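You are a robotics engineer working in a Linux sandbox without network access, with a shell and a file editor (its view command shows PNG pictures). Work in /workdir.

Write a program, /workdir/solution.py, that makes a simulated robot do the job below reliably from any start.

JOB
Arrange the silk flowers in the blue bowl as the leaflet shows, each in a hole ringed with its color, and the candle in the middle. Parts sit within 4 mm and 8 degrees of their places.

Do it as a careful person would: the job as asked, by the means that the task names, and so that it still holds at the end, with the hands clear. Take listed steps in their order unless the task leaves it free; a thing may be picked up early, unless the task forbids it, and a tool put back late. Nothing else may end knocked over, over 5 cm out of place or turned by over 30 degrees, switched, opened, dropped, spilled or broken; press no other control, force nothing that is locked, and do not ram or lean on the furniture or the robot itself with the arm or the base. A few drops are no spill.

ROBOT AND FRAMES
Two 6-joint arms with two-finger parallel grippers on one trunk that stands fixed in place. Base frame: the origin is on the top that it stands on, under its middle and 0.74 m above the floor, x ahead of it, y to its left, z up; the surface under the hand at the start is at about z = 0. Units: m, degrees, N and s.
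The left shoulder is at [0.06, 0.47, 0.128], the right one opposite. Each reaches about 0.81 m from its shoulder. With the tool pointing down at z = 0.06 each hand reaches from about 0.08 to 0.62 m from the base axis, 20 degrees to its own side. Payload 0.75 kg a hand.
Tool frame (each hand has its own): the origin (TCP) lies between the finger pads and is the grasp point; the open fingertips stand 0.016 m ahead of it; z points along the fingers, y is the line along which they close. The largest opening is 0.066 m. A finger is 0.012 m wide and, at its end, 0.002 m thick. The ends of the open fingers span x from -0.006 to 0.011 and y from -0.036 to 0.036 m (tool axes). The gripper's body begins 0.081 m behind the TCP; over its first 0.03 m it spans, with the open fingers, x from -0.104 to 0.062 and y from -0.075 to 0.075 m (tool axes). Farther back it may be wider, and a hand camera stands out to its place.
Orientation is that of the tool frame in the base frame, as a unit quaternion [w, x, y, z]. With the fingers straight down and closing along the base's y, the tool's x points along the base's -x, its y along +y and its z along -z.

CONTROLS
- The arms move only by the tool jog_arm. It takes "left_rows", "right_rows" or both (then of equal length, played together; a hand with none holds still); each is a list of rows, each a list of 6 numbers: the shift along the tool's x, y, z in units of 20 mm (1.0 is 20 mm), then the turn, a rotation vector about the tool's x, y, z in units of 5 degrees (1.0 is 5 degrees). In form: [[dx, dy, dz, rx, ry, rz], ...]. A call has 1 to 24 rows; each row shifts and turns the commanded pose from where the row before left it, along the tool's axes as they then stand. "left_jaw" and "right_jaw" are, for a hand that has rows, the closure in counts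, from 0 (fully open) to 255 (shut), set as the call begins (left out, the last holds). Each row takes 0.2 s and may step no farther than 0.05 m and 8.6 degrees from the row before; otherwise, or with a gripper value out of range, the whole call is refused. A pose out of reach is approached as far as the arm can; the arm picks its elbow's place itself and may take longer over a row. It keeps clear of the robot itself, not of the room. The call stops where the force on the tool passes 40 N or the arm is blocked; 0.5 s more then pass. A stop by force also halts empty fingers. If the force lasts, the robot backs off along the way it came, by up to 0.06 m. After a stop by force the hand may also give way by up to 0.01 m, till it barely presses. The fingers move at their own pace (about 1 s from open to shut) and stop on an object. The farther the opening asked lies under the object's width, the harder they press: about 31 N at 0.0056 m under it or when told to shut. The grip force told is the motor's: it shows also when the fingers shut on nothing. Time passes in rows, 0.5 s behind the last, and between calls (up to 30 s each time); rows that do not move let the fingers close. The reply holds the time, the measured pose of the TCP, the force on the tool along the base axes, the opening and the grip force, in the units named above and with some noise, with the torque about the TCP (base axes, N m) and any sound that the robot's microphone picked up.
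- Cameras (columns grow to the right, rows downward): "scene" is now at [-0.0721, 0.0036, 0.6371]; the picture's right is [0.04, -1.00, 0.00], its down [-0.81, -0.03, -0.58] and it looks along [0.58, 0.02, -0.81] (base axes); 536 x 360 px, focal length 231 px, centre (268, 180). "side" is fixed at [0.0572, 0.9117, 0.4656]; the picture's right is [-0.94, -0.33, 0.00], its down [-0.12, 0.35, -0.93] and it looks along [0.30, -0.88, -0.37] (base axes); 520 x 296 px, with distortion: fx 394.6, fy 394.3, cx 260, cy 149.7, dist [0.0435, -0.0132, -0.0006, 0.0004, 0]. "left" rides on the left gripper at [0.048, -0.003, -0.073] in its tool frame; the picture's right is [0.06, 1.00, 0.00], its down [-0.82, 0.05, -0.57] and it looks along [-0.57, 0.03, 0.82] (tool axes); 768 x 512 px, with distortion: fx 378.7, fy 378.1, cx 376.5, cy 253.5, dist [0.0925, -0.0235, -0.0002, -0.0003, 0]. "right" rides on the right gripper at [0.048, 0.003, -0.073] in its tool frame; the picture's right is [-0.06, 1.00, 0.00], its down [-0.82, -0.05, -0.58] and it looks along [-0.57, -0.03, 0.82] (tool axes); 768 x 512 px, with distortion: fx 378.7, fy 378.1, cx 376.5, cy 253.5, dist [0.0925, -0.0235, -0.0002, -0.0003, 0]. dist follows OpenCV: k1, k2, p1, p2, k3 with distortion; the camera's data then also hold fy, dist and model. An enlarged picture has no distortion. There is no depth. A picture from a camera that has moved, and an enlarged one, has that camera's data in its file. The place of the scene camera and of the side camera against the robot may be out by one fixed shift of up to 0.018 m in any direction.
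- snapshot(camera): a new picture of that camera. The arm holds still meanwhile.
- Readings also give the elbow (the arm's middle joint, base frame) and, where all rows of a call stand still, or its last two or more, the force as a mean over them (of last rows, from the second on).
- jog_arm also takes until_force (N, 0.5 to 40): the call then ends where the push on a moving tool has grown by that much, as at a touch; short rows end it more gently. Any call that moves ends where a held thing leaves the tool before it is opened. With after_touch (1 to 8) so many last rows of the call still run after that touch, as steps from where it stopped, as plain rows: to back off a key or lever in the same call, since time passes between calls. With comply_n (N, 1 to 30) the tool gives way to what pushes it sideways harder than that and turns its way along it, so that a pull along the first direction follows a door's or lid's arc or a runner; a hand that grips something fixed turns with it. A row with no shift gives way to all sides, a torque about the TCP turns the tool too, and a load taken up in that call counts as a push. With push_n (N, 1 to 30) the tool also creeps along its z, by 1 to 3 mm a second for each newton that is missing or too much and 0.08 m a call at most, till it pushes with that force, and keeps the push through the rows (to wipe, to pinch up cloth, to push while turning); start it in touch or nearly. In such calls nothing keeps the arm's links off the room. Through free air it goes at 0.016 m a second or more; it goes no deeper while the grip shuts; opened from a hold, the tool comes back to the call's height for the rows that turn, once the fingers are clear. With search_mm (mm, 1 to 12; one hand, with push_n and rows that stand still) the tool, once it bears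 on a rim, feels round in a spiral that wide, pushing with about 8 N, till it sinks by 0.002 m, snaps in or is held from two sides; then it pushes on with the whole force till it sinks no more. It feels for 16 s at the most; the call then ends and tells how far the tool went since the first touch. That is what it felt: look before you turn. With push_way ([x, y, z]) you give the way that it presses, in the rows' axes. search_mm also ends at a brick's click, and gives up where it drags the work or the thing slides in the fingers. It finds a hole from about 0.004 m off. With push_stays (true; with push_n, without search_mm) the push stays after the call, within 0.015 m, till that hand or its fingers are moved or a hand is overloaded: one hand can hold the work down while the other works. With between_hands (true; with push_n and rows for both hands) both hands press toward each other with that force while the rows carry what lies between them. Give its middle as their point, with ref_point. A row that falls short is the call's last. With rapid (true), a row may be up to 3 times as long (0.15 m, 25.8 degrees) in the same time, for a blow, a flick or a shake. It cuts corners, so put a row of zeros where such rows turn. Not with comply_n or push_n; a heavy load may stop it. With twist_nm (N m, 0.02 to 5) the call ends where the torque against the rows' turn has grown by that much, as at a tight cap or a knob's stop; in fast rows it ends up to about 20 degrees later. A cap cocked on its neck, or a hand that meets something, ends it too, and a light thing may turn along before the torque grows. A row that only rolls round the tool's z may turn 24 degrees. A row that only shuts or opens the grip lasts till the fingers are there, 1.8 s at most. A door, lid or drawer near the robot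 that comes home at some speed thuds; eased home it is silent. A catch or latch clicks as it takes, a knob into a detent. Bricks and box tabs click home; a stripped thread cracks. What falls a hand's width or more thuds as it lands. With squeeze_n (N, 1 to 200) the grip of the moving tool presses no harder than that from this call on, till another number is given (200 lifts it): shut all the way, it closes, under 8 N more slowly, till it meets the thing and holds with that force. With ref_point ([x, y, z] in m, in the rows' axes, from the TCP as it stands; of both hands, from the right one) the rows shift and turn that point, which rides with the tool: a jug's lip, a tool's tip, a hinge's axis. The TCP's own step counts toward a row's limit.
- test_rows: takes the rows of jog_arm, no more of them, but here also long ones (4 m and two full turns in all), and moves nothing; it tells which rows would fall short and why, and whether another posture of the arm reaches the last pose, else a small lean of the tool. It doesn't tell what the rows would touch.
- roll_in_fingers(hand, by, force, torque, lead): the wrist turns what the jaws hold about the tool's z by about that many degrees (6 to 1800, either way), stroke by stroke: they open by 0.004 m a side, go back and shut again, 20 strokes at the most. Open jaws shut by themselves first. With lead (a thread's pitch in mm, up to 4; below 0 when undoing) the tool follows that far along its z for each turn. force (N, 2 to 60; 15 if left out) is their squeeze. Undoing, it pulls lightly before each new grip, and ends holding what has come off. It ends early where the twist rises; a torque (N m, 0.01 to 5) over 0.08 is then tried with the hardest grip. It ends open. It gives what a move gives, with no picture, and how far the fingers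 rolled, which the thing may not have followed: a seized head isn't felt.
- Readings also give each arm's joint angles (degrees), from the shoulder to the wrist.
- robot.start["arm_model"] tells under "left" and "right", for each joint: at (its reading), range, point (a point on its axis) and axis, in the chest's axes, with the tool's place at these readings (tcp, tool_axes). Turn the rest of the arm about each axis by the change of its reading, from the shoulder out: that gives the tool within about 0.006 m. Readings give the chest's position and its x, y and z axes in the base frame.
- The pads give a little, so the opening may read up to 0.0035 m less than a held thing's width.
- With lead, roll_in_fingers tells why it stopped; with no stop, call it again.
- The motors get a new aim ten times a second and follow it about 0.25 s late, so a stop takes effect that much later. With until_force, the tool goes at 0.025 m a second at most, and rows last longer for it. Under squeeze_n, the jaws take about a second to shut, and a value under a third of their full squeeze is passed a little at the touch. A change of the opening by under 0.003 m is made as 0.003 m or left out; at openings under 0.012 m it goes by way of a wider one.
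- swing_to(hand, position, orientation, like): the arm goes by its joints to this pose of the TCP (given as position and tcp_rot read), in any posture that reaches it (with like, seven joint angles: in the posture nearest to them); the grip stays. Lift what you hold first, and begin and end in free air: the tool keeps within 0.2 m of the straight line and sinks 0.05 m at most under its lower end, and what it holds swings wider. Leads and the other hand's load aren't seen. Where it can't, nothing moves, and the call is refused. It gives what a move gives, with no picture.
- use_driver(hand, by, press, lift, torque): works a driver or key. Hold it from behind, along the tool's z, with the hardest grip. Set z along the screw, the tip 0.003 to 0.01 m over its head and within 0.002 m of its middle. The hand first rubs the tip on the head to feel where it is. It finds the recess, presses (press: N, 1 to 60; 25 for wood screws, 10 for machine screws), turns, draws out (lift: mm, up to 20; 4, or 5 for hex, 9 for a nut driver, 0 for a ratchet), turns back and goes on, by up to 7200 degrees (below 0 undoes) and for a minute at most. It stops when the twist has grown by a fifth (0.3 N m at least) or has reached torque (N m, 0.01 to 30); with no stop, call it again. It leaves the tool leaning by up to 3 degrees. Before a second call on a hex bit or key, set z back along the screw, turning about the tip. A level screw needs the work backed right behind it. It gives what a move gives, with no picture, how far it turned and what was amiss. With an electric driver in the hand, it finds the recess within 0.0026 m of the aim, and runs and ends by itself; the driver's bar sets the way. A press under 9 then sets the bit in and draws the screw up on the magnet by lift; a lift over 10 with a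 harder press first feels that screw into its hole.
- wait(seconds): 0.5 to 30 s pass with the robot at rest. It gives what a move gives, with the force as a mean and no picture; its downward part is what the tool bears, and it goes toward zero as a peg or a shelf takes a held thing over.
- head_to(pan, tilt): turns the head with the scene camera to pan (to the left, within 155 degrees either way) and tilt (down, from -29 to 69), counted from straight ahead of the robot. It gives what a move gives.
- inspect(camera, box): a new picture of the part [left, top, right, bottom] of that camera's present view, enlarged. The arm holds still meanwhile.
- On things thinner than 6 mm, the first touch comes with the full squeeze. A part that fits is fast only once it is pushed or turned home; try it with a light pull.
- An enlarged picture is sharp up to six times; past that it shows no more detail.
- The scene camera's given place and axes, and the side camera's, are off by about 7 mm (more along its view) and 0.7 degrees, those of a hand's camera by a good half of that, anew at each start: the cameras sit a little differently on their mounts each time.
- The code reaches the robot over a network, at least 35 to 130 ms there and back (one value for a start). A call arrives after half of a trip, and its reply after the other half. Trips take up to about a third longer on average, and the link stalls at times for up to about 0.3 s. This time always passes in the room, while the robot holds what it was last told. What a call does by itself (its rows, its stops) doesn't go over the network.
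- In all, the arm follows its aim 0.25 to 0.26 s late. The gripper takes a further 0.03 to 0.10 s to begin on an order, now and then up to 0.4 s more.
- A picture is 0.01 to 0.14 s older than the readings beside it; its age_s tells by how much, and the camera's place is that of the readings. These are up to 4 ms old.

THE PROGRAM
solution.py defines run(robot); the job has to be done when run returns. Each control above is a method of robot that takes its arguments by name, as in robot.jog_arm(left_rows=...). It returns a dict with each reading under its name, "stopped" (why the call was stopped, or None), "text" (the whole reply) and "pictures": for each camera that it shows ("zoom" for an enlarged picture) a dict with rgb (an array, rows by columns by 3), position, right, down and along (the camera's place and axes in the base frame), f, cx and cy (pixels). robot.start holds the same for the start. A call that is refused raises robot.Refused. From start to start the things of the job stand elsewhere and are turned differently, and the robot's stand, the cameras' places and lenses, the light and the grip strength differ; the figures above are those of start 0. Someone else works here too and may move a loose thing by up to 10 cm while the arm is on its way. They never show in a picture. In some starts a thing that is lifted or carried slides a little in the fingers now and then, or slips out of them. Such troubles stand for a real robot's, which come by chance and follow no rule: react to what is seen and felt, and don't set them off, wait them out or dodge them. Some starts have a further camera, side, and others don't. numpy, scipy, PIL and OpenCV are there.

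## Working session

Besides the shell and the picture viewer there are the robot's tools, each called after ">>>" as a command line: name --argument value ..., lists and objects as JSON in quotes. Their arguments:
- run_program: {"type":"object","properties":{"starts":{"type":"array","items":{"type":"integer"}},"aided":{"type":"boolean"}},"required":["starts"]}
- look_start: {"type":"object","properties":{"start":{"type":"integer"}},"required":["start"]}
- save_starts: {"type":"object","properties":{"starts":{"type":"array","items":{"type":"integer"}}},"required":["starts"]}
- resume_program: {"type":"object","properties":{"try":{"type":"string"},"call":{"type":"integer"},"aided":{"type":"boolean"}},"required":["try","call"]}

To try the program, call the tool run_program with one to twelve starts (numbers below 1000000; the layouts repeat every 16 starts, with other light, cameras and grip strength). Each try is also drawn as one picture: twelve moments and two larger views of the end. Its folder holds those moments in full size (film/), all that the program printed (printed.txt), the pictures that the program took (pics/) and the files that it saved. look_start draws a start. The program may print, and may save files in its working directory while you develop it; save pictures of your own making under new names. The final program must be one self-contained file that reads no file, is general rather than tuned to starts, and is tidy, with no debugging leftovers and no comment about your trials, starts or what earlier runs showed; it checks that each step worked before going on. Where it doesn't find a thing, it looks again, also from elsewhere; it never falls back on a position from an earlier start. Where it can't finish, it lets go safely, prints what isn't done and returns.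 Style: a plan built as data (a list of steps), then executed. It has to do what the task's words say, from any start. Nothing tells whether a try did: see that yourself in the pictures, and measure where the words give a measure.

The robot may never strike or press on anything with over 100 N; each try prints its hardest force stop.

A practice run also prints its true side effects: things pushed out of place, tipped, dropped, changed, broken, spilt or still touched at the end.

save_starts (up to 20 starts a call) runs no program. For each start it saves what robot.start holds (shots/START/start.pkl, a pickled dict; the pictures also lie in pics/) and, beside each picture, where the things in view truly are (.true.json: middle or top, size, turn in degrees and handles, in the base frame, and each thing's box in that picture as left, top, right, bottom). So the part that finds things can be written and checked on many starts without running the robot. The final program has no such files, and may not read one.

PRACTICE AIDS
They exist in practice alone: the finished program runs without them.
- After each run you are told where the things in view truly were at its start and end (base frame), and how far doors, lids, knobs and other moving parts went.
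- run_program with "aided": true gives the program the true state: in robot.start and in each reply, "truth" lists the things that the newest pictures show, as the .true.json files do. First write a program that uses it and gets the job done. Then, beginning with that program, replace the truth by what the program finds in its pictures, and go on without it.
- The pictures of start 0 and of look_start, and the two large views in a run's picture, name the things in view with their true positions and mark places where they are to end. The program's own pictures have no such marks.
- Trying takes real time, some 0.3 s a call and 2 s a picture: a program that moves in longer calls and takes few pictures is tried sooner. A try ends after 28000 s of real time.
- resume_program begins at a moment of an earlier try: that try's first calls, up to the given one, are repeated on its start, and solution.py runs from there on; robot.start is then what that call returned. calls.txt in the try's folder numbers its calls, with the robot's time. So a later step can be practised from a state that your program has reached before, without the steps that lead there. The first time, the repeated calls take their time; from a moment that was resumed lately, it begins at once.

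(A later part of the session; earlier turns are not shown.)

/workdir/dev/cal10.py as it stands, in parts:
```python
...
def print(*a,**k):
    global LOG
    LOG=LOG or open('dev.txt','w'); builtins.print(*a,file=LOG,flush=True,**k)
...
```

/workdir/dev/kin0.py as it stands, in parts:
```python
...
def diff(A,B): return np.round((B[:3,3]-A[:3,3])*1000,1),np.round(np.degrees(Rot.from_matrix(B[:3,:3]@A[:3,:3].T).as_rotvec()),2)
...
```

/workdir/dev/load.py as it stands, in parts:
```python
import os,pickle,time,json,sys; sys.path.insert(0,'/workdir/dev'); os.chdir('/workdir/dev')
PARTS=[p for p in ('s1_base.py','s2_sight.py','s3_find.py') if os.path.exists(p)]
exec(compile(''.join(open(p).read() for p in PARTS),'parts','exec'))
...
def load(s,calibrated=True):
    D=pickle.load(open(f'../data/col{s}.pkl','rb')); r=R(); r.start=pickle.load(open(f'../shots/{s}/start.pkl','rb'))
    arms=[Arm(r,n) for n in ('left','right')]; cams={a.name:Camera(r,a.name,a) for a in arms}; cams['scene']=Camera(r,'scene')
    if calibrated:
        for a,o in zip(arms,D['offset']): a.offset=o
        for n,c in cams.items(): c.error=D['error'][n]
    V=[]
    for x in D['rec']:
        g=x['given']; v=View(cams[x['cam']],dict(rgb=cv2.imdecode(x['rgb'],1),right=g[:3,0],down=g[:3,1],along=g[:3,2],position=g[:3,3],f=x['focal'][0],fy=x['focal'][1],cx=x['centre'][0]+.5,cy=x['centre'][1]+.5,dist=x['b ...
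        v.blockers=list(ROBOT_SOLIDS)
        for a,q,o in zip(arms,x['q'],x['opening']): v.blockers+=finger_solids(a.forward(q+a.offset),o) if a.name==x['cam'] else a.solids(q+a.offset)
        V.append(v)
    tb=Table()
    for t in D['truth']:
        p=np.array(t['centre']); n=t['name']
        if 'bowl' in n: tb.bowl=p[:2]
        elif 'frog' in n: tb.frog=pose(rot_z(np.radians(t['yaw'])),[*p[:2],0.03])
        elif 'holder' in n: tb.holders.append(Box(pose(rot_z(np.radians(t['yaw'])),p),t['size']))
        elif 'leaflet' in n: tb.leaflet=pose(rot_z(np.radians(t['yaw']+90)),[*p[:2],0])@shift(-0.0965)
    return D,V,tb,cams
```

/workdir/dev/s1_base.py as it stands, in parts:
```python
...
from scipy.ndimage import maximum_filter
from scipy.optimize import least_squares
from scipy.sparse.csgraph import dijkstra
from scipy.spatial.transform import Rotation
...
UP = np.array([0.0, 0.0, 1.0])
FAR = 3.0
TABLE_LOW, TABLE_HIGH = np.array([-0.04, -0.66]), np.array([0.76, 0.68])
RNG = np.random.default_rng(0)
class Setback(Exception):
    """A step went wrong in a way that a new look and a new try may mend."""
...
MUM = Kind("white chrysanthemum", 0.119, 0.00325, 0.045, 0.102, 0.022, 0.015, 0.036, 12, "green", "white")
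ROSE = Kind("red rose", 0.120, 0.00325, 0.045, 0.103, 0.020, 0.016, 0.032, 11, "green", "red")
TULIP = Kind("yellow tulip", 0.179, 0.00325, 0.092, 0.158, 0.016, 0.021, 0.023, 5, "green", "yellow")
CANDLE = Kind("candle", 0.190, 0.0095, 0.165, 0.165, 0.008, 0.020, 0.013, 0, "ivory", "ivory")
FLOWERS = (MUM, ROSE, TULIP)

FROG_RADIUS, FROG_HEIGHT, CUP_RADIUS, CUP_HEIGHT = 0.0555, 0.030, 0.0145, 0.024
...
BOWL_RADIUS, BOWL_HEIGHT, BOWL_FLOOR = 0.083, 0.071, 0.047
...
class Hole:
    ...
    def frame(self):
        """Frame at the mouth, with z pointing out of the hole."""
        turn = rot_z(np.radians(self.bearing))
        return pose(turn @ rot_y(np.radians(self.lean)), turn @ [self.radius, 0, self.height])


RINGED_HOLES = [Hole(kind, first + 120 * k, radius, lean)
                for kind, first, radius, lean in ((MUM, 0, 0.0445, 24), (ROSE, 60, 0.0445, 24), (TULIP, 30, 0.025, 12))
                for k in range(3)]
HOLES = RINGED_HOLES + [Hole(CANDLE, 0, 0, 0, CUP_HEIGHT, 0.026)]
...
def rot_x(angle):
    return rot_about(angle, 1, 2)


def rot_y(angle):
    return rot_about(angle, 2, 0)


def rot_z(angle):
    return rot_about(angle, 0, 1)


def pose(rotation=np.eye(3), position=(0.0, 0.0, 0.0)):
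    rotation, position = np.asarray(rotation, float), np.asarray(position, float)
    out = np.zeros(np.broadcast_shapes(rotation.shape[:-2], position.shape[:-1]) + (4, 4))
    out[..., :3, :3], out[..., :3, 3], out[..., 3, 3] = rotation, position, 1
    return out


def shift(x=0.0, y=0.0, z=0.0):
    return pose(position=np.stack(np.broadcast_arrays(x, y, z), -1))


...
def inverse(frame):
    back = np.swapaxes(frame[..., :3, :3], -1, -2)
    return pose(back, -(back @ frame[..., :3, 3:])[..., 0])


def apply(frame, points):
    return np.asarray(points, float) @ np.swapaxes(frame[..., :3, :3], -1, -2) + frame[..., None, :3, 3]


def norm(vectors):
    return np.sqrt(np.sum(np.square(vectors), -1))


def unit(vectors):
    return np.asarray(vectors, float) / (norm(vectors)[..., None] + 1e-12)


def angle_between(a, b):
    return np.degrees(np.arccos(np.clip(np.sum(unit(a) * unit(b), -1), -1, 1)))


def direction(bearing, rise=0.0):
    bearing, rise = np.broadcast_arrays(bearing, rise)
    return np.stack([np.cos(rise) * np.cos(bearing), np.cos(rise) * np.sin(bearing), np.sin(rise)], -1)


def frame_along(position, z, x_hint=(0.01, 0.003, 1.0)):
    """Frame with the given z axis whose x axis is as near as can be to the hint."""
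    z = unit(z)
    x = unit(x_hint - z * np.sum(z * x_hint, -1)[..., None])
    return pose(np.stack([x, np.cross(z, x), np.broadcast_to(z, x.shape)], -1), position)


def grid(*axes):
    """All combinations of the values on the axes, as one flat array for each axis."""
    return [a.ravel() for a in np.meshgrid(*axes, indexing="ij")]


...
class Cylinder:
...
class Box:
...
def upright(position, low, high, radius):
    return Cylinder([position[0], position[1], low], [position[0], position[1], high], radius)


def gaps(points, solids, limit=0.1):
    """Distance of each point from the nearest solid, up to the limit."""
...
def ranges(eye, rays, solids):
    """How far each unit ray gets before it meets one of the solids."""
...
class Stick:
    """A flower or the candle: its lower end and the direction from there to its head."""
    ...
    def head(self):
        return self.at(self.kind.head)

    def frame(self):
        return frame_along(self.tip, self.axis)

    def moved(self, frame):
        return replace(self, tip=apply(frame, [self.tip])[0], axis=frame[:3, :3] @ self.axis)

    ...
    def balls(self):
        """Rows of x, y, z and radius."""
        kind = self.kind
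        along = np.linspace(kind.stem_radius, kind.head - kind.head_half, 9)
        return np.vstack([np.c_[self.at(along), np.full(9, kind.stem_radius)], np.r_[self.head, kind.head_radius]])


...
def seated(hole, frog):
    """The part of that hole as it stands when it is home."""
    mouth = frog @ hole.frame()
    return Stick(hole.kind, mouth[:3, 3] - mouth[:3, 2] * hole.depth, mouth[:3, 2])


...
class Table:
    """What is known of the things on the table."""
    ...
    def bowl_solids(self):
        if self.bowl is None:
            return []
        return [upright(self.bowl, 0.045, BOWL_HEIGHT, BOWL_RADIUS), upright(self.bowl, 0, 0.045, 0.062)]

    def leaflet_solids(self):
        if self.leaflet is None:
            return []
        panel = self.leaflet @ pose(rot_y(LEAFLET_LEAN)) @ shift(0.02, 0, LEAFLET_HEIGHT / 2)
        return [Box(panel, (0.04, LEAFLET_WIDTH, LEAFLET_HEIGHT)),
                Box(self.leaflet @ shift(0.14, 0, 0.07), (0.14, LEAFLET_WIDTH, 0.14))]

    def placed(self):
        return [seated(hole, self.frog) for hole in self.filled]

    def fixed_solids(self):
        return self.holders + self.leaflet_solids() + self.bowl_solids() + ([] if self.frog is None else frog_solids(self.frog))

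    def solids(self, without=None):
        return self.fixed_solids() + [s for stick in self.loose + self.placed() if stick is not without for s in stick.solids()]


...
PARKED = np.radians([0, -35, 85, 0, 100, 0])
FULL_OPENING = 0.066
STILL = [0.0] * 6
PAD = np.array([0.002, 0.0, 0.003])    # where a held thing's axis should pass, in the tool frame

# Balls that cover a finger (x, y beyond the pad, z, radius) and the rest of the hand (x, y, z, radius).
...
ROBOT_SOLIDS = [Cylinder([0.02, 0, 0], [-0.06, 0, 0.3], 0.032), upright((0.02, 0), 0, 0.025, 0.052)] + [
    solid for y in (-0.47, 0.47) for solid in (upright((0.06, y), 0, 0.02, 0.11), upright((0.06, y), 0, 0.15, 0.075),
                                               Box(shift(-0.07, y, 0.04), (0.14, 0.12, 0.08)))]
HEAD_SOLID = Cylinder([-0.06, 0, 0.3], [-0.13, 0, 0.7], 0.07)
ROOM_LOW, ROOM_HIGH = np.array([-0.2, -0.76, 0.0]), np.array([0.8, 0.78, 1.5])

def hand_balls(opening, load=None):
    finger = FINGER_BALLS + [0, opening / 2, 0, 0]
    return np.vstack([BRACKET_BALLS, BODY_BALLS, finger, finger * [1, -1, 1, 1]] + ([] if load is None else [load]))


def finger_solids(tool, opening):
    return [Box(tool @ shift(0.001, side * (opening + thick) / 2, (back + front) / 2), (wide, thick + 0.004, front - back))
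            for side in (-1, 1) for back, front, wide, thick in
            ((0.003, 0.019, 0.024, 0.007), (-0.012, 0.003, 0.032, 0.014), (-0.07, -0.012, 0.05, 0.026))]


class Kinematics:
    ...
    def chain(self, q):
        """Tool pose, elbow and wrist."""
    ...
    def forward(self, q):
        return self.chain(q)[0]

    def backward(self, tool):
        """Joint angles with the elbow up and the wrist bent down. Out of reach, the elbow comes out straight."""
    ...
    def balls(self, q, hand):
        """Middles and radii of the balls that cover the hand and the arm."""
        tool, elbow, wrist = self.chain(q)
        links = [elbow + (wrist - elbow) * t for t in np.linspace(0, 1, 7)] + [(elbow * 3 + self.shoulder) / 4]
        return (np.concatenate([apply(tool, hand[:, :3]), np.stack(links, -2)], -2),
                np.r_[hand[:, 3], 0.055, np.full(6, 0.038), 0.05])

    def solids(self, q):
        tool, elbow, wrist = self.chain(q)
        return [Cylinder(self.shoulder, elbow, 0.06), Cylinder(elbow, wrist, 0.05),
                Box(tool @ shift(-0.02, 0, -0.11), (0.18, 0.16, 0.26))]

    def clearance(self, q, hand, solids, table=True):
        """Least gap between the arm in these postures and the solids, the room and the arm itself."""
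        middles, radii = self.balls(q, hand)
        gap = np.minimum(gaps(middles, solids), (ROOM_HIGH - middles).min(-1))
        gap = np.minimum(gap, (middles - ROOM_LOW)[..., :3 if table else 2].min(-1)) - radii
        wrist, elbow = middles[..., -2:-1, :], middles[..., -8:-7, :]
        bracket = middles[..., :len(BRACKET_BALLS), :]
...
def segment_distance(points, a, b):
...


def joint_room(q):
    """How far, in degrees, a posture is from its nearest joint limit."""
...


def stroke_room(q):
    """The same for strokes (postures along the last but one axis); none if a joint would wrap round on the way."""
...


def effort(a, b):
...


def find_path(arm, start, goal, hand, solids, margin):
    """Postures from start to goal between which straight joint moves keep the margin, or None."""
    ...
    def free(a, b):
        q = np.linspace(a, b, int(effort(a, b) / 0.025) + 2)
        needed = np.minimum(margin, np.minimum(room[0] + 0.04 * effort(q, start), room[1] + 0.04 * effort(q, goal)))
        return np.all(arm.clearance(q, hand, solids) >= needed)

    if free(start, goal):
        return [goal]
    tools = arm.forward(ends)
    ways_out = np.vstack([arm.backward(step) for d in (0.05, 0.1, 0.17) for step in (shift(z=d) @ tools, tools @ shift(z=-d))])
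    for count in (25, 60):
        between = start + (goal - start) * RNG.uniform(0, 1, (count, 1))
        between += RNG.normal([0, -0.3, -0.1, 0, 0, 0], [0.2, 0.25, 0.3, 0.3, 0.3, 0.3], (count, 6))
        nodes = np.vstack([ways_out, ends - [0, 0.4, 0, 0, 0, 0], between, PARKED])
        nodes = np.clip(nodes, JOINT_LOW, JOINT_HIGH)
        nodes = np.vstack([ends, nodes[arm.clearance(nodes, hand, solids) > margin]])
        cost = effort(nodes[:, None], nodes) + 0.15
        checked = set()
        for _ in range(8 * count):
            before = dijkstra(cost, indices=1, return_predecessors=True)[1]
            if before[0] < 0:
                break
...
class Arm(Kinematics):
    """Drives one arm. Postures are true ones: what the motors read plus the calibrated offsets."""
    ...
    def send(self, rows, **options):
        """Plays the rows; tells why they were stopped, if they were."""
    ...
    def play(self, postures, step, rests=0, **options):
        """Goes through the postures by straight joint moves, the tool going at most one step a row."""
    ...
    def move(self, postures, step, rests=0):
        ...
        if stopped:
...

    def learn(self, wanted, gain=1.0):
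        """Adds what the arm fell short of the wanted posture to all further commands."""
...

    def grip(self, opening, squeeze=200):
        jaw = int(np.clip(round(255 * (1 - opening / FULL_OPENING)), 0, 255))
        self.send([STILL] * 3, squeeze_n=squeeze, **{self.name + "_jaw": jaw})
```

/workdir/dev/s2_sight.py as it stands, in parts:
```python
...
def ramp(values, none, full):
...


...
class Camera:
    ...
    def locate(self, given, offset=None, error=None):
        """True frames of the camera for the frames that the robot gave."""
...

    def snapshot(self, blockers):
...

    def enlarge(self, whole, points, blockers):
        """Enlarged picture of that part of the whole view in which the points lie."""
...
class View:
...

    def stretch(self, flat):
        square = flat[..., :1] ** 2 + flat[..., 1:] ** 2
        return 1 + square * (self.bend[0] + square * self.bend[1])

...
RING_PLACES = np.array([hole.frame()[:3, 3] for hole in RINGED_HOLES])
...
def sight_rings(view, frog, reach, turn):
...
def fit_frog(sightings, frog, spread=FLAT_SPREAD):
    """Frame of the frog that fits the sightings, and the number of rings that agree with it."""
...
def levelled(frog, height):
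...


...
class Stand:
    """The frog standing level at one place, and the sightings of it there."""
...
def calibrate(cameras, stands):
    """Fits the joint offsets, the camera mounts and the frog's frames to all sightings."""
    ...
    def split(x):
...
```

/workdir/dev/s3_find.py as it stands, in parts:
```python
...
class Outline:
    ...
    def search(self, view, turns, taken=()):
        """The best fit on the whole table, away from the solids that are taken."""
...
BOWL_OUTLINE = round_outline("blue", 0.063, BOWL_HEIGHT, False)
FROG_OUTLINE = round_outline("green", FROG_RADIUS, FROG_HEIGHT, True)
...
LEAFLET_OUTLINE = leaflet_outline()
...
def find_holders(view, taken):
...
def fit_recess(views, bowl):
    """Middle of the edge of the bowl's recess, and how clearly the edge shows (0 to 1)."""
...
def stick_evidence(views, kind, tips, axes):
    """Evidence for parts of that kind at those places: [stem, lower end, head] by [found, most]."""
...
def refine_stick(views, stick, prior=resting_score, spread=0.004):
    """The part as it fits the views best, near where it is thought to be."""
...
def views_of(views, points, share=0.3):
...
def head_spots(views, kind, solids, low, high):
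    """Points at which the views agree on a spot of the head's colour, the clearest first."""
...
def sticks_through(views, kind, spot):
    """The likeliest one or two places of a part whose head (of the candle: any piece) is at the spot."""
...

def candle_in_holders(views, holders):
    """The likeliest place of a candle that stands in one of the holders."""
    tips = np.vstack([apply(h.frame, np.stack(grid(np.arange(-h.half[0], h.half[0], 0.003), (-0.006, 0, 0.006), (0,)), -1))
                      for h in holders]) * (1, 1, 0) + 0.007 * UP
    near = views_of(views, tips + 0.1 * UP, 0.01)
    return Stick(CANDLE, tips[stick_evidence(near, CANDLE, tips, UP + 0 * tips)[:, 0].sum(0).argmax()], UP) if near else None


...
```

View /workdir/runs/008_start10/pics/089_zoom.png

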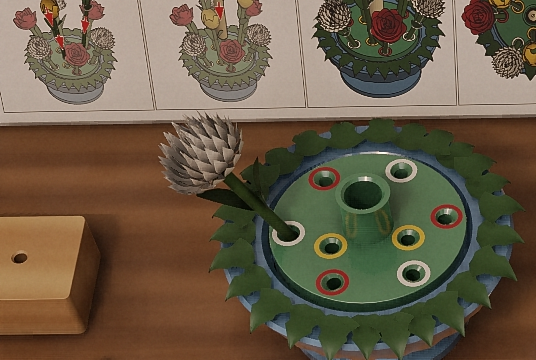

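View /workdir/runs/008_start10/pics/072_left.png

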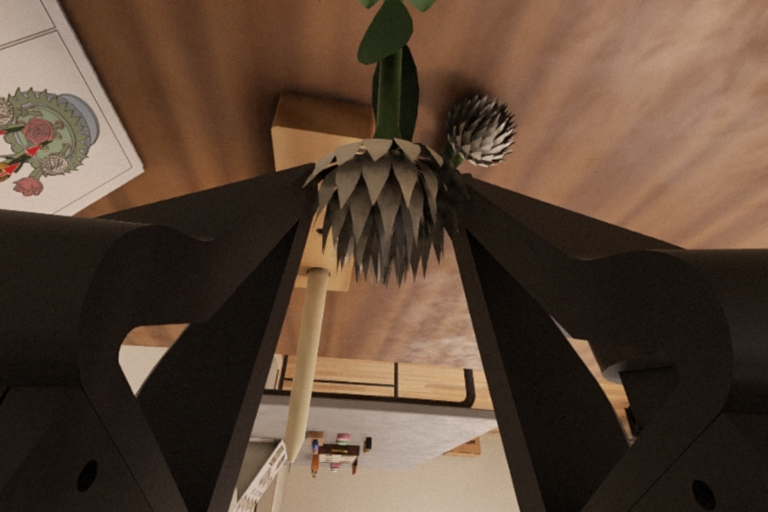

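```bash
cd /workdir/dev; mkdir -p old; mv an*.py cal10.py cal.pkl exp*.py kin0.py old/; cp s1_base.py s2_sight.py s3_find.py s4_cell.py old/
python - <<'E'
import re
s=open('s1_base.py').read()
s=s.replace('''    def solids(self, q):
        tool, elbow, wrist = self.chain(q)
        return [Cylinder(self.shoulder, elbow, 0.06), Cylinder(elbow, wrist, 0.05),
                Box(tool @ shift(-0.02, 0, -0.11), (0.18, 0.16, 0.26))]

    def clearance(self, q, hand, solids, table=True):
        """Least gap between the arm in these postures and the solids, the room and the arm itself."""
        middles, radii = self.balls(q, hand)
        gap = np.minimum(gaps(middles, solids), (ROOM_HIGH - middles).min(-1))
        gap = np.minimum(gap, (middles - ROOM_LOW)[..., :3 if table else 2].min(-1)) - radii
''','''    def solids(self, q, opening):
        tool, elbow, wrist = self.chain(q)
        return [Cylinder(self.shoulder, elbow, 0.06), Cylinder(elbow, wrist, 0.05), *finger_solids(tool, opening),
                Box(tool @ shift(-0.002, 0, -0.09), (0.05, 0.17, 0.05)), Box(tool @ shift(-0.02, 0, -0.15), (0.18, 0.08, 0.18))]

    def clearance(self, q, hand, solids, tip_weight=1):
        """Least gap between the arm in these postures and the solids, the room and the arm itself.

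        The gap between the fingertips and the table counts tip_weight times.
        """
        middles, radii = self.balls(q, hand)
        gap = np.minimum(gaps(middles, solids), np.minimum(ROOM_HIGH - middles[..., :2], middles[..., :2] - ROOM_LOW).min(-1))
        gap = np.minimum(gap - radii, (middles[..., 2] - radii) * np.where(radii < 0.007, tip_weight, 1))
''')
s=s.replace("ROOM_LOW, ROOM_HIGH = np.array([-0.2, -0.76, 0.0]), np.array([0.8, 0.78, 1.5])","ROOM_LOW, ROOM_HIGH = np.array([-0.2, -0.76]), np.array([0.8, 0.78])")
s=s.replace('''FLOWERS = (MUM, ROSE, TULIP)
''','''KINDS = (MUM, ROSE, TULIP, CANDLE)
''')
s=s.replace('''    def placed(self):
        return [seated(hole, self.frog) for hole in self.filled]
''','''    def placed(self):
        return [seated(hole, self.frog) for hole in self.filled]

    def empty(self, kind):
        return [hole for hole in HOLES if hole.kind is kind and hole not in self.filled]
''')
s=s.replace('''    def solids(self, without=None):
        return self.fixed_solids() + [s for stick in self.loose + self.placed() if stick is not without for s in stick.solids()]
''','''    def loose_solids(self, without=None):
        return [solid for stick in self.loose if stick is not without for solid in stick.solids()]

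    def built_solids(self):
        return self.fixed_solids() + [solid for stick in self.placed() for solid in stick.solids()]

    def solids(self):
        return self.built_solids() + self.loose_solids()
''')
s=s.replace('''    ways_out = np.vstack([arm.backward(step) for d in (0.05, 0.1, 0.17) for step in (shift(z=d) @ tools, tools @ shift(z=-d))])
    for count in (25, 60):
        between''','''    ways_out = [step for d in (0.05, 0.1, 0.17) for step in (shift(z=d) @ tools, tools @ shift(z=-d))]
    for count in (25, 60):
        aside = [shift(*RNG.normal((0, 0, 0.07), 0.05)) @ tools for _ in range(count // 3)]
        between''')
s=s.replace("nodes = np.vstack([ways_out, ends - [0, 0.4, 0, 0, 0, 0], between, PARKED])","nodes = np.vstack([*arm.backward(np.array(ways_out + aside)), ends - [0, 0.4, 0, 0, 0, 0], between, PARKED])")
s=s.replace('''    def grip(self, opening, squeeze=200):
        jaw = int(np.clip(round(255 * (1 - opening / FULL_OPENING)), 0, 255))
        self.send([STILL] * 3, squeeze_n=squeeze, **{self.name + "_jaw": jaw})
''','''    def settle(self, stroke, point, tolerance):
        """Runs the stroke until that point of the tool arrives, each time making up for what the last run fell short."""
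        goal = apply(self.forward(stroke[-1]), [point])
        self.move(stroke[:1], BRISK)
        self.learn(stroke[0])
        for run in range(6):
            self.move([*stroke[-2::-1][:run and None], *stroke], SLOW)
            miss = norm(apply(self.tool, [point]) - goal)[0]
            log('   settle', run, round(miss * 1000, 1))  #DEV
            if miss < tolerance * (1 + 0.25 * run):
                return
            self.learn(stroke[-1], 1.0 if run < 2 else 0.6)
        if miss > 0.005:
            raise Setback(f"the {self.name} hand does not get to where it should")

    def grip(self, opening):
        jaw = int(np.clip(round(255 * (1 - opening / FULL_OPENING)), 0, 255))
        self.send([STILL] * 6, **{self.name + "_jaw": jaw})
''')
s=s.replace('''STILL = [0.0] * 6
''','''STILL = [0.0] * 6
FAST, BRISK, SLOW = 0.045, 0.015, 0.005    # the tool's way in one row
''')
open('s1_base.py','w').write(s)
E
grep -n "FLOWERS" *.py | head; python - <<'E'
import pickle
D=pickle.load(open('/workdir/data/col13.pkl','rb'))
for t in D['truth']: print({k:v for k,v in t.items() if k!='box'})
E
ls /workdir/runs/012_start13 /workdir/runs/012_start13/film
```

```text
feas.py:23:            tb.filled=[h for h in HOLES if h is not hole and (FLOWERS+(CANDLE,)).index(h.kind)<=(FLOWERS+(CANDLE,)).index(hole.kind)]
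tsticks.py:13:    for k in FLOWERS+(CANDLE,):
{'name': 'footed bowl', 'centre': [0.362, 0.079, 0.036], 'size': [0.166, 0.166, 0.071], 'yaw': 2.0, 'tilt': 0, 'foot_top_z': [0.0, 0.071]}
{'name': 'flower frog', 'centre': [0.241, 0.252, 0.027], 'size': [0.111, 0.111, 0.054], 'yaw': 94.0, 'tilt': 0, 'foot_top_z': [0.0, 0.054]}
{'name': 'white silk chrysanthemum', 'centre': [0.501, -0.203, 0.016], 'size': [0.049, 0.05, 0.119], 'yaw': -131.0, 'tilt': 78, 'foot_top_z': [-0.021, 0.052]}
{'name': 'red silk rose', 'centre': [0.219, 0.06, 0.013], 'size': [0.049, 0.05, 0.12], 'yaw': 154.0, 'tilt': 79, 'foot_top_z': [-0.033, 0.058]}
{'name': 'white silk chrysanthemum', 'centre': [0.372, 0.558, 0.016], 'size': [0.049, 0.05, 0.119], 'yaw': 5.0, 'tilt': 78, 'foot_top_z': [-0.021, 0.052]}
{'name': 'red silk rose', 'centre': [0.289, -0.182, 0.067], 'size': [0.049, 0.05, 0.12], 'yaw': 63.0, 'tilt': 0, 'foot_top_z': [0.007, 0.127]}
{'name': 'white silk chrysanthemum', 'centre': [0.251, 0.41, 0.016], 'size': [0.049, 0.05, 0.119], 'yaw': 88.0, 'tilt': 78, 'foot_top_z': [-0.021, 0.052]}
{'name': 'red silk rose', 'centre': [0.124, -0.188, 0.013], 'size': [0.049, 0.05, 0.12], 'yaw': -14.0, 'tilt': 79, 'foot_top_z': [-0.033, 0.058]}
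{'name': 'yellow silk tulip', 'centre': [0.388, -0.043, 0.011], 'size': [0.036, 0.034, 0.179], 'yaw': -40.0, 'tilt': 85, 'foot_top_z': [-0.015, 0.038]}
{'name': 'yellow silk tulip', 'centre': [0.351, -0.4, 0.011], 'size': [0.036, 0.034, 0.179], 'yaw': 131.0, 'tilt': 85, 'foot_top_z': [-0.015, 0.038]}
{'name': 'yellow silk tulip', 'centre': [0.415, -0.423, 0.016], 'size': [0.036, 0.034, 0.179], 'yaw': -117.0, 'tilt': 91, 'foot_top_z': [-0.01, 0.043]}
{'name': 'taper candle', 'centre': [0.364, 0.412, 0.102], 'size': [0.02, 0.02, 0.19], 'yaw': -76.0, 'tilt': 0, 'foot_top_z': [0.007, 0.197]}
{'name': 'stem holder', 'centre': [0.291, -0.217, 0.018], 'size': [0.272, 0.064, 0.035], 'yaw': -87.0, 'tilt': 0, 'foot_top_z': [0.0, 0.035]}
{'name': 'stem holder', 'centre': [0.4, -0.211, 0.018], 'size': [0.204, 0.064, 0.035], 'yaw': -87.0, 'tilt': 0, 'foot_top_z': [0.0, 0.035]}
{'name': 'stem holder', 'centre': [0.38, 0.346, 0.018], 'size': [0.204, 0.064, 0.035], 'yaw': -76.0, 'tilt': 0, 'foot_top_z': [0.0, 0.035]}
{'name': 'centerpiece leaflet', 'centre': [0.585, 0.086, 0.133], 'size': [0.42, 0.193, 0.265], 'yaw': -93.0, 'tilt': 0, 'foot_top_z': [0.0, 0.265]}
/workdir/runs/012_start13:
calls.txt
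col.pkl
dev.txt
film
film.png
pics
printed.txt
solution.py

/workdir/runs/012_start13/film:
00_0s.png
01_10s.png
02_20s.png
03_29s.png
04_42s.png
05_56s.png
06_68s.png
07_83s.png
08_94s.png
09_104s.png
10_116s.png
11_120s.png
```

```bash
cd /workdir/dev; cat > s4_cell.py <<'E'


# ---------------------------------------------------------------- moving about and looking

HEAD_AIMS = ((0, 58), (14, 54), (-14, 54))    # pan and tilt: the usual aim of the head, then two others
ABOVE_FINGERS = np.radians(17)                # a hand camera looks at things this far above its picture's middle
SEATED_HEIGHT = BOWL_FLOOR + FROG_HEIGHT
LOOSE_SPREAD = np.array([0.02, 0.02, 0.02, 0.2, 0.2, 0.5])


def corners(middle, half):
    return np.asarray(middle) + np.stack(grid(*[(-1, 1)] * 3), -1) * half


def circle(middle, radius):
    return middle + direction(np.arange(8) * np.pi / 4) * radius


class Cell:
    """The robot at its table. One arm works at a time while the other is parked."""

    def __init__(self, robot):
        self.robot, self.table = robot, Table()
        self.arms = [Arm(robot, "left"), Arm(robot, "right")]
        self.cameras = {arm: Camera(robot, arm.name, arm) for arm in self.arms}
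        self.head = Camera(robot, "scene")
        self.overview = None
        self.stands = []

    def other(self, arm):
        return self.arms[arm is self.arms[0]]

    def surroundings(self, arm):
        return ROBOT_SOLIDS + [HEAD_SOLID] + self.other(arm).solids(PARKED, FULL_OPENING)

    def obstacles(self, arm):
        return self.table.solids() + self.surroundings(arm)

    def robot_blockers(self, camera):
        return ROBOT_SOLIDS + [solid for arm in self.arms for solid in (
            finger_solids(arm.tool, arm.opening) if arm is camera.arm else arm.solids(arm.q, arm.opening))]

    def follow_path(self, arm, goal):
        for margin in (0.035, 0.02, 0.01):
            path = find_path(arm, arm.q, goal, arm.hand(), self.obstacles(arm), margin)
            if path:
                log('   path', arm.name, margin, len(path))  #DEV
                return arm.move(path, FAST if margin > 0.03 else BRISK, rests=1)
        raise Setback(f"the {arm.name} arm has no free way")

    def park(self, *arms):
        for arm in arms:
            if effort(arm.q, PARKED) > 0.15:
                self.follow_path(arm, PARKED)
                arm.lag = np.zeros(6)

    def travel(self, arm, goal):
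        self.park(self.other(arm))
        self.follow_path(arm, goal)

    def viewpoints(self, arm, aims, points, distances, rises, count=4000):
        """Postures in which the arm's camera faces one of the aims; the camera's places; which points it sees."""
        camera = self.cameras[arm]
        back = direction(RNG.uniform(0, 2 * np.pi, count), np.radians(RNG.uniform(*rises, count)))
        eyes = RNG.choice(aims, count) + back * RNG.uniform(*distances, (count, 1))
        frames = frame_along(eyes, -back, (1, 0, 0)) @ pose(rot_z(RNG.uniform(0, 2 * np.pi, count)) @ rot_x(-ABOVE_FINGERS))
        q = arm.backward(frames @ inverse(camera.mount))
        keep = np.flatnonzero(joint_room(q) > 4)[:300]
        keep = keep[arm.clearance(q[keep], arm.hand(), self.obstacles(arm)) > 0.045]
        q, eyes, local = q[keep], eyes[keep, None], apply(inverse(frames[keep]), points)
        seen = np.all(np.abs(local[..., :2]) < local[..., 2:] * camera.half_field, -1)
        seen &= ranges(np.zeros(3), unit(local), finger_solids(inverse(camera.mount), arm.opening)) == FAR
        seen &= ranges(eyes, unit(points - eyes), self.table.built_solids() + ROBOT_SOLIDS) > norm(local) - 0.012
        return q, eyes, seen

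    def hand_view(self, arm, q=None):
        if q is not None:
            self.travel(arm, q)
        camera = self.cameras[arm]
        return camera.snapshot(self.robot_blockers(camera) + self.table.built_solids())

    def head_view(self, points, blockers=None):
        self.overview.frame = self.head.locate(self.overview.given)
        blockers = self.table.built_solids() if blockers is None else blockers
        return self.head.enlarge(self.overview, np.asarray(points), self.robot_blockers(self.head) + blockers)

    def two_views(self, arm, points, distances, rises):
        """Two views of the points from well apart, by the arm's camera."""
        middle = np.mean(points, 0)
        for further in (0.0, 0.1, 0.2):
            q, eyes, seen = self.viewpoints(arm, [middle], points, np.add(distances, (0, further)), rises)
            if len(q) > 15:
                break
        if len(q) < 2:
            raise Setback(f"the {arm.name} arm has no place to look from")
        apart = angle_between(eyes - middle, eyes[:, 0] - middle)
        worth = 4 * seen.mean(-1) - 4 * norm(eyes[:, 0] - middle)
        worth = worth[:, None] + worth + 2 * ramp(apart, 0, 45) - 0.3 * (effort(q, arm.q)[:, None] + effort(q[:, None], q))
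        return [self.hand_view(arm, q[n]) for n in np.unravel_index(worth.argmax(), worth.shape)]

    # ------------------------------------------------------------ the bowl, the leaflet, the holders and the frog

    def look_over(self):
        """Finds the bowl, the leaflet and the holders."""
        self.park(*self.arms)
        table = self.table
        for pan, tilt in HEAD_AIMS:
            self.robot.head_to(pan=pan, tilt=tilt)
            self.overview = self.head.snapshot(self.robot_blockers(self.head))
            bowl, fit = BOWL_OUTLINE.search(self.overview, [0], ROBOT_SOLIDS)
            log('  bowl', bowl[:2, 3], fit)  #DEV
            if fit > 0.45:
                break
        else:
            raise Setback("the bowl is not to be seen")
        table.bowl = bowl[:2, 3]
        leaflet, fit = LEAFLET_OUTLINE.search(self.overview, np.arange(-40, 41, 4), ROBOT_SOLIDS + table.bowl_solids())
        table.leaflet = leaflet if fit > 0.5 else table.leaflet
        table.holders = find_holders(self.overview, ROBOT_SOLIDS + table.bowl_solids() + table.leaflet_solids())
        log('  leaflet', leaflet[:2, 3], fit, 'holders', [h.middle[:2] for h in table.holders])  #DEV

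    def sight_frog(self, guess, reach, turn):
        return sight_rings(self.head_view(corners(guess[:3, 3], (0.05 + reach, 0.05 + reach, 0.01))), guess, reach, turn)

    def find_frog(self):
        """Finds the frog, in the bowl or on the table."""
        table = self.table
        turned = pose() if table.frog is None else levelled(table.frog, 0)
        taken = ROBOT_SOLIDS + table.bowl_solids() + table.leaflet_solids() + table.holders
        place = np.r_[table.bowl, SEATED_HEIGHT]
        for _ in range(4):
            guess = pose(turned[:3, :3], place)
            frog, agreeing = fit_frog([self.sight_frog(guess, 0.03, 60)], guess)
            log('  frog', frog[:3, 3], agreeing)  #DEV
            if agreeing >= (4 if table.filled else 6):
                table.frog = frog
                return
            taken = taken + [upright(place, 0, FROG_HEIGHT, 0.03)]
            place = FROG_OUTLINE.search(self.overview, [0], taken)[0][:3, 3] + UP * FROG_HEIGHT
        raise Setback("the frog is not to be seen")

    def frog_stays(self):
        """Whether the frog is still where it is thought to be."""
        sighting = self.sight_frog(self.table.frog, 0.006, 4)
        misses = norm(sighting.misses(sighting.view.frame, self.table.frog).reshape(-1, 2))
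        log('  frog stays', (misses * 1000).round(1))  #DEV
        return np.sum(misses < 0.0015) >= max(2, len(misses) / 2)

    def calibrate_on_frog(self, looks):
        """Looks at the frog from postures that differ much, and calibrates arms and cameras on all such looks."""
        table = self.table
        stand = Stand(SEATED_HEIGHT if table.frog[2, 3] > BOWL_FLOOR else FROG_HEIGHT, table.frog, [])

        def add(sighting):
            if len(sighting.rings) >= 4:
                stand.sightings.append(sighting)
                calibrate([*self.cameras.values(), self.head], self.stands + [stand])
                table.frog = stand.frog

        add(self.sight_frog(table.frog, 0.02, 10))
        for arm in self.arms:
            q, eyes, seen = self.viewpoints(arm, [table.frog[:3, 3]], apply(table.frog, RING_PLACES * 1.2), (0.17, 0.42), (40, 88), 8000)
            q, chosen = q[seen.mean(-1) >= 0.85 * seen.mean(-1).max(initial=0.5)], [arm.q]
            while len(chosen) <= min(looks, len(q)):
                chosen.append(q[np.min([norm(q - c) for c in chosen[1:]] or [-effort(q, arm.q)], 0).argmax()])
            chosen = chosen[1:]
            while chosen:
                nearest = chosen.pop(int(np.argmin(effort(np.array(chosen), arm.q))))
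                add(sight_rings(self.hand_view(arm, nearest), table.frog, 0.04, 10))
        self.park(*self.arms)
        log('  calibrated', [(s.view.camera.name[0], len(s.rings), round(s.miss(stand.frog) * 1000, 2)) for s in stand.sightings], table.frog[:3, 3], np.degrees([a.offset for a in self.arms]).round(1).tolist())  #DEV
        if len(stand.sightings) <= looks or not self.frog_stays():
            raise Setback("the frog did not stay in sight at one place")
        self.stands.append(stand)

    # ------------------------------------------------------------ the flowers and the candle

    def survey(self, looks, rises=(60, 90)):
        """Finds all loose parts anew, with the head's camera and so many looks of each hand."""
        self.park(*self.arms)
        table = self.table
        xs, ys = (np.linspace(low, high, count) for low, high, count in zip(TABLE_LOW, TABLE_HIGH, (3, 4)))
        views = [self.head_view(np.stack(grid(xs[i:i + 2], ys[j:j + 2], (0, 0.06)), -1)) for i in range(2) for j in range(3)]
        points = np.stack(grid(np.arange(0.05, 0.72, 0.045), np.arange(-0.6, 0.64, 0.045), [0.02]), -1)
        points = points[gaps(points, table.fixed_solids() + ROBOT_SOLIDS) > 0.01]
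        times = np.zeros(len(points))
        for arm in self.arms:
            own = (points[:, 1] - 0.02) * arm.sign < 0
            for _ in range(looks):
                q, eyes, seen = self.viewpoints(arm, points[own], points, (0.32, 0.45), rises)
                worth = np.sum(seen * 0.25 ** times * (0.3 + own) * np.minimum(0.42 / norm(points - eyes), 1) ** 3, -1)
                best = np.argmax(worth / (1 + 0.1 * effort(q, arm.q)))
                views.append(self.hand_view(arm, q[best]))
                times += seen[best] * (norm(points - eyes[best]) < 0.6)
        table.loose = [stick for kind in KINDS for stick in find_sticks(views, kind, table, len(table.empty(kind)))]
        log_sticks(self, 'survey', table.loose)  #DEV

    def look_closely(self, arm, stick):
        """The part as the arm's camera finds it from near by, where it was last seen or beside that."""
        kind, table = stick.kind, self.table
        views = self.two_views(arm, stick.at(np.linspace(0, kind.length, 8)) + 0.012 * UP, (0.18, 0.26), (40, 90))
        found = find_sticks(views, kind, table, 3, stick.head[:2] - 0.13, stick.head[:2] + 0.13, stick)
        log_sticks(self, 'close', found)  #DEV
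        table.loose.remove(stick)
        if not found:
            raise Setback(f"the {kind.name} is not where it was seen")
        stick = min(found, key=lambda s: norm(s.head - stick.head))
        table.loose = [s for s in table.loose if s.kind is not kind or norm(s.head - stick.head) > 0.025] + [stick]
        return stick

    def showing_postures(self, arm, held, then):
        """Two postures in which the head's camera sees the held part's stem against the bare table, from two sides."""
        count, eye, frog = 6000, self.overview.eye, self.table.frog[:3, 3]
        tips = frog + direction(RNG.uniform(0, 2 * np.pi, count)) * RNG.uniform(0.06, 0.26, (count, 1))
        tips[:, 2] = RNG.uniform(0.09, 0.2, count)
        axes = direction(RNG.uniform(0, 2 * np.pi, count), np.radians(RNG.uniform(40, 90, count)))
        tools = frame_along(tips, axes, (1, 0, 0)) @ pose(rot_z(RNG.uniform(0, 2 * np.pi, count))) @ inverse(held.frame())
        stems = apply(tools, held.at(np.linspace(-0.005, held.kind.bare, 5)))
        behind = eye + (stems - eye) * (eye[2] - np.array([0.01, 0.04, 0.07]))[:, None, None, None] / (eye - stems)[..., 2:]
        clutter = np.mean(gaps(behind, self.table.solids()).min(0) < 0.02, -1) + np.any(behind[0, ..., :2] > TABLE_HIGH, (1, 2))
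        q = arm.backward(tools)
        keep = np.flatnonzero(joint_room(q) > 4)
        keep = keep[np.argsort(clutter[keep])[:400]]
        middles, radii = arm.balls(q[keep], hand_balls(arm.opening))
        in_the_way = segment_distance(middles[:, None], eye, stems[keep][:, :, None]) < radii + 0.008
        keep = keep[~in_the_way[:, :4].any((1, 2)) & (arm.clearance(q[keep], arm.hand(), self.obstacles(arm)) > 0.04)]
        if len(keep) < 2:
            raise Setback(f"the {held.kind.name} can't be shown to the camera")
        q, sight = q[keep], unit(tips[keep] - eye)
        across = (np.cross(axes[keep], sight)[:, None] @ tools[keep, :3, :3])[:, 0]
        worth = -4 * clutter[keep] - 3 * norm(tips[keep] - frog)
        worth = (worth[:, None] + worth + 4 * norm(np.cross(across[:, None], across))
                 - 0.3 * (effort(q, arm.q)[:, None] + effort(q[:, None], q) + 2 * effort(q, then)))
        return [q[n] for n in np.unravel_index(worth.argmax(), worth.shape)]

    def measure_held(self, arm, held, grip_at, then):
        """The held part in the tool's frame, as the head's camera finds it. It may have swung in the fingers."""
        kind, views = held.kind, []
        for q in self.showing_postures(arm, held, then):
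            self.travel(arm, q)
            view = self.head_view(corners(apply(arm.tool, [held.at(kind.length / 2)])[0], 0.35 * kind.length))
            views.append(view.seen_from(arm.tool))

        def in_fingers(_, tips, axes):
            return -np.sum(((tips + axes * grip_at - PAD) / (0.006, 0.0015, 0.006)) ** 2, -1)

        swing, tilt, x, z = grid(np.radians(np.arange(-60, 61, 1.5)), np.radians(np.arange(-9, 10, 1.5)), *[(-0.005, 0, 0.005)] * 2)
        axes = rot_y(swing) @ (held.axis + np.outer(tilt, (0, 1, 0)))[..., None]
        axes = unit(axes[..., 0])
        tips = PAD + np.stack([x, 0 * x, z], -1) - axes * grip_at
        best = np.argmax(stick_evidence(views, kind, tips, axes)[:, 0].sum(0) + in_fingers(kind, tips, axes))
        found = refine_stick(views, Stick(kind, tips[best], axes[best]), in_fingers, 0.003)
        log('  in hand', 'turned', angle_between(found.axis, held.axis).round(1), 'grip', ((found.at(grip_at) - PAD) * 1000).round(1), 'fit', found.fit, 'axis', found.axis)  #DEV
        log_sticks(self, 'held', [found.moved(arm.tool)])  #DEV
        if found.fit[0] < 0.25:
            raise Setback(f"the {kind.name} is not to be seen in the hand")
        return found
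E
cat > s5_plan.py <<'E'


# ---------------------------------------------------------------- choosing how to take and to put a part

ROLLS = pose(rot_z(np.radians(np.arange(0, 360, 10))))
BACK_OFF = np.array([0.0, 0.025, 0.05])    # along the tool, from a part that the open fingers are round
OVER_MOUTH = 0.035                         # a part starts on its way into a hole this far over it
OVERTRAVEL = 0.006                         # how far the soft arm is sent past the point where a part is home


@dataclass(frozen=True)
class Hold:
    """A way to hold a part: where along it, and with the tool how far off its axis (to the camera's side)."""
    kind: Kind
    at: float
    lean: float
    radius: float
    width: float
    cost: float

    def held(self):
        """The part in the tool's frame."""
        axis = rot_y(np.radians(self.lean)) @ -UP
        return Stick(self.kind, PAD - axis * self.at, axis)


def holds(kind):
    leans = (20, 30, 45, 60, 75, 90, -30, -45, -60, -90, -120)
    by_head = [Hold(kind, kind.head, lean, kind.head_radius, kind.grip_width, abs(abs(lean) - 45) / 100 + 0.2 * (lean < 0)) for lean in leans]
    by_stem = [Hold(kind, at, lean, kind.stem_radius + 0.005, 1.6 * kind.stem_radius, 1.5)
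               for at in (0.035, kind.head - kind.head_half - 0.016) for lean in (90, -90)]
    return by_head + by_stem


def tools_at(frames, held):
    """Tool poses that bring the held part into those frames, with the hand on the side of their x axis."""
    return frames @ inverse(frame_along(held.tip, held.axis, -UP))


def shifted(tools, shifts):
    return pose(position=shifts) @ tools[..., None, :, :]


def backed(tools, distances):
    return tools[..., None, :, :] @ shift(z=-np.asarray(distances))


def rate(arm, strokes, radius, hard, soft=()):
    """How roomy each stroke is for a hand that is just open round that radius. Soft solids may be brushed."""
    q = arm.backward(strokes)
    room, scores = stroke_room(q), np.full(len(q), -np.inf)
    keep = np.flatnonzero((room > 2) & (strokes[:, 0, 2, 2] < 0.1))
    if len(keep):
        hand = hand_balls(2 * radius + 0.003)
        hard_gap, soft_gap = (arm.clearance(q[keep], hand, solids, 4).min(-1) for solids in (hard, soft))
        score = 1.5 * ramp(hard_gap, 0, 0.015) + 1.5 * ramp(soft_gap, -0.01, 0.012) + ramp(room[keep], 0, 14)
        scores[keep] = np.where((hard_gap > 0.0015) & (soft_gap > -0.008), score, -np.inf)
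    return scores


def best_opening(tool, radius, solids):
    """The opening that leaves the fingers as much room inside as outside."""
    def room(opening):
        balls = hand_balls(opening)
        return min(opening / 2 - radius, np.min(gaps(apply(tool, balls[:, :3]), solids) - balls[:, 3]))

    return min(FULL_OPENING, max(2 * radius + np.arange(0.004, 0.021, 0.002), key=room))


def way_out(stick, solids):
    """Shifts that take the part up, after a slide from under whatever is over it."""
    slides = [np.zeros(3)]
    if stick.axis[2] < 0.8:
        slides += [direction(bearing) * far + 0.002 * UP for bearing, far in zip(*grid(np.arange(16) * np.pi / 8, (0.025, 0.05, 0.09)))]
    balls = stick.balls()

    def trouble(slide):
        shifts = np.vstack([np.linspace(0, slide, 9)[1:], slide + np.outer(np.arange(1, 9) * 0.008, UP)])
        overlap = np.maximum(balls[:, 3] - gaps(balls[:, :3] + shifts[:, None], solids), 0)
        return np.sum(overlap.max(-1) * norm(np.diff(shifts, axis=0, prepend=0))) + 0.0015 * norm(slide)

    slide = min(slides, key=trouble)
    return np.array([slide, slide + 0.04 * UP, slide + 0.08 * UP])


@dataclass
class Stroke:
    """The best of several strokes: its score and the tool's pose at the part."""
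    score: float
    tool: np.ndarray


def best_stroke(scores, tools):
    return Stroke(scores.max(), tools[scores.argmax()])


@dataclass
class Errand:
    """Which arm takes which part, and how. Without a hole, the part is only moved to where it can be taken better."""
    stick: Stick
    arm: Arm
    hold: Hold
    tool: np.ndarray
    hole: Hole = None


class Planner(Cell):
    def hard_solids(self, arm):
        return self.table.built_solids() + self.surroundings(arm)

    def plan_pick(self, arm, hold, stick, out):
        tools = tools_at(stick.frame() @ ROLLS, hold.held())
        strokes = np.concatenate([backed(tools, BACK_OFF[::-1]), shifted(tools, out)], 1)
        scores = rate(arm, strokes, hold.radius, self.hard_solids(arm), self.table.loose_solids(without=stick))
        return best_stroke(scores - np.abs(tools[:, 2, 1]), tools)

    def plan_put(self, arm, held, radius, hole, table=None):
        """The tool's pose is the one with the part's lower end at the hole's mouth."""
        table = table or self.table
        mouth = table.frog @ hole.frame()
        tools, axis = tools_at(mouth @ ROLLS, held), mouth[:3, 2]
        going_in = shifted(tools, np.outer([OVER_MOUTH, 0, -hole.depth - 0.003], axis))
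        strokes = np.concatenate([going_in, backed(going_in[:, -1], BACK_OFF[1:])], 1)
        return best_stroke(rate(arm, strokes, radius, table.solids() + self.surroundings(arm)), tools)

    def plan_errand(self, kind, sticks, arms, whim):
        """The best next errand for those parts; they are shared out among the holes so that few need be moved first."""
        holes, ways = self.table.empty(kind), [(arm, hold) for arm in arms for hold in holds(kind)]
        outs = [way_out(stick, self.table.built_solids() + self.table.loose_solids(without=stick)) for stick in sticks]
        picks = [[self.plan_pick(arm, hold, stick, out) for arm, hold in ways] for stick, out in zip(sticks, outs)]
        taking = np.array([[pick.score for pick in row] for row in picks]) - [hold.cost for _, hold in ways]
        taking += RNG.normal(0, whim, taking.shape) - [[10 * norm(out[0])] for out in outs]
        putting = np.array([[self.plan_put(arm, hold.held(), hold.radius, hole).score for arm, hold in ways] for hole in holes])
        both = taking[:, None] + putting
        best = both.max(-1)
        log('  plan', kind.name, 'take', taking.max(-1).round(1), 'put', putting.max(-1).round(1), 'both', best.round(1).tolist())  #DEV
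        s, h = max(zip(*linear_sum_assignment(np.maximum(best, 0), maximize=True)), key=lambda pair: best[pair])
        if best[s, h] > 4.5:
            w = both[s, h].argmax()
            return Errand(sticks[s], *ways[w], picks[s][w].tool, holes[h])
        s, w = np.unravel_index(taking.argmax(), taking.shape)
        if np.isinf(taking[s, w]):
            raise Setback(f"no hand can get at a {kind.name}")
        return Errand(sticks[s], *ways[w], picks[s][w].tool)

    def plan_lay_down(self, arm, held, radius):
        """Tool pose that lays the held part on a free place, best on one from which it can go straight into a hole."""
        kind, count = held.kind, 1500
        axes = direction(RNG.uniform(0, 2 * np.pi, count), np.radians(kind.lying_slope))
        tips = RNG.uniform((0.08, -0.42, 0), (0.5, 0.45, 0), (count, 3)) - axes * (1, 1, 0) * kind.head + UP * (kind.stem_radius + 0.002)
        points = tips[:, None] + axes[:, None] * np.linspace(0, kind.length, 8)[:, None]
        free = gaps(points, self.obstacles(arm)).min(-1) - kind.head_radius
        keep = np.flatnonzero((free > 0.015) & np.all((points[..., :2] > TABLE_LOW + 0.06) & (points[..., :2] < TABLE_HIGH - 0.06), (1, 2)))[:400]
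        frames = frame_along(tips[keep], axes[keep])

        def rate_there(arm, held, radius):
            tools = tools_at(frames, held)
            strokes = np.concatenate([shifted(tools, [0.08 * UP]), backed(tools, BACK_OFF)], 1)
            return rate(arm, strokes, radius, self.obstacles(arm))

        ways = [(max(self.plan_put(a, hold.held(), hold.radius, hole).score for hole in self.table.empty(kind)) - hold.cost, a, hold)
                for a in self.arms for hold in holds(kind)]
        onward = np.max([rate_there(a, hold.held(), hold.radius) + score for score, a, hold in sorted(ways, key=lambda w: -w[0])[:10]], 0)
        scores = rate_there(arm, held, radius) + np.maximum(onward, 0) + ramp(free[keep], 0, 0.05)
        if not np.isfinite(scores).any():
            raise Setback(f"there is no place to lay the {kind.name} down")
        return best_stroke(scores, tools_at(frames, held)).tool

    def access(self, turn):
        """How well the arms would get at all holes of the frog if it sat in the bowl with that turn."""
        scores = []
        for hole in RINGED_HOLES:
            earlier = [other for other in RINGED_HOLES if KINDS.index(other.kind) < KINDS.index(hole.kind)]
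            table = replace(self.table, frog=pose(rot_z(turn), np.r_[self.table.bowl, SEATED_HEIGHT]), loose=[], filled=earlier)
            scores.append([max(0, *(self.plan_put(arm, hold.held(), hold.radius, hole, table).score for hold in holds(hole.kind)[2:5]))
                           for arm in self.arms])
        return 2 * np.max(scores, 1).min() + np.mean(scores)

    def plan_frog(self):
        """The arm that carries the frog, its tool's pose in the frog's frame and the frog's turn in the bowl."""
        turns = np.radians(np.arange(0, 360, 15))
        access = np.tile([self.access(turn) for turn in turns[:8]], 3)
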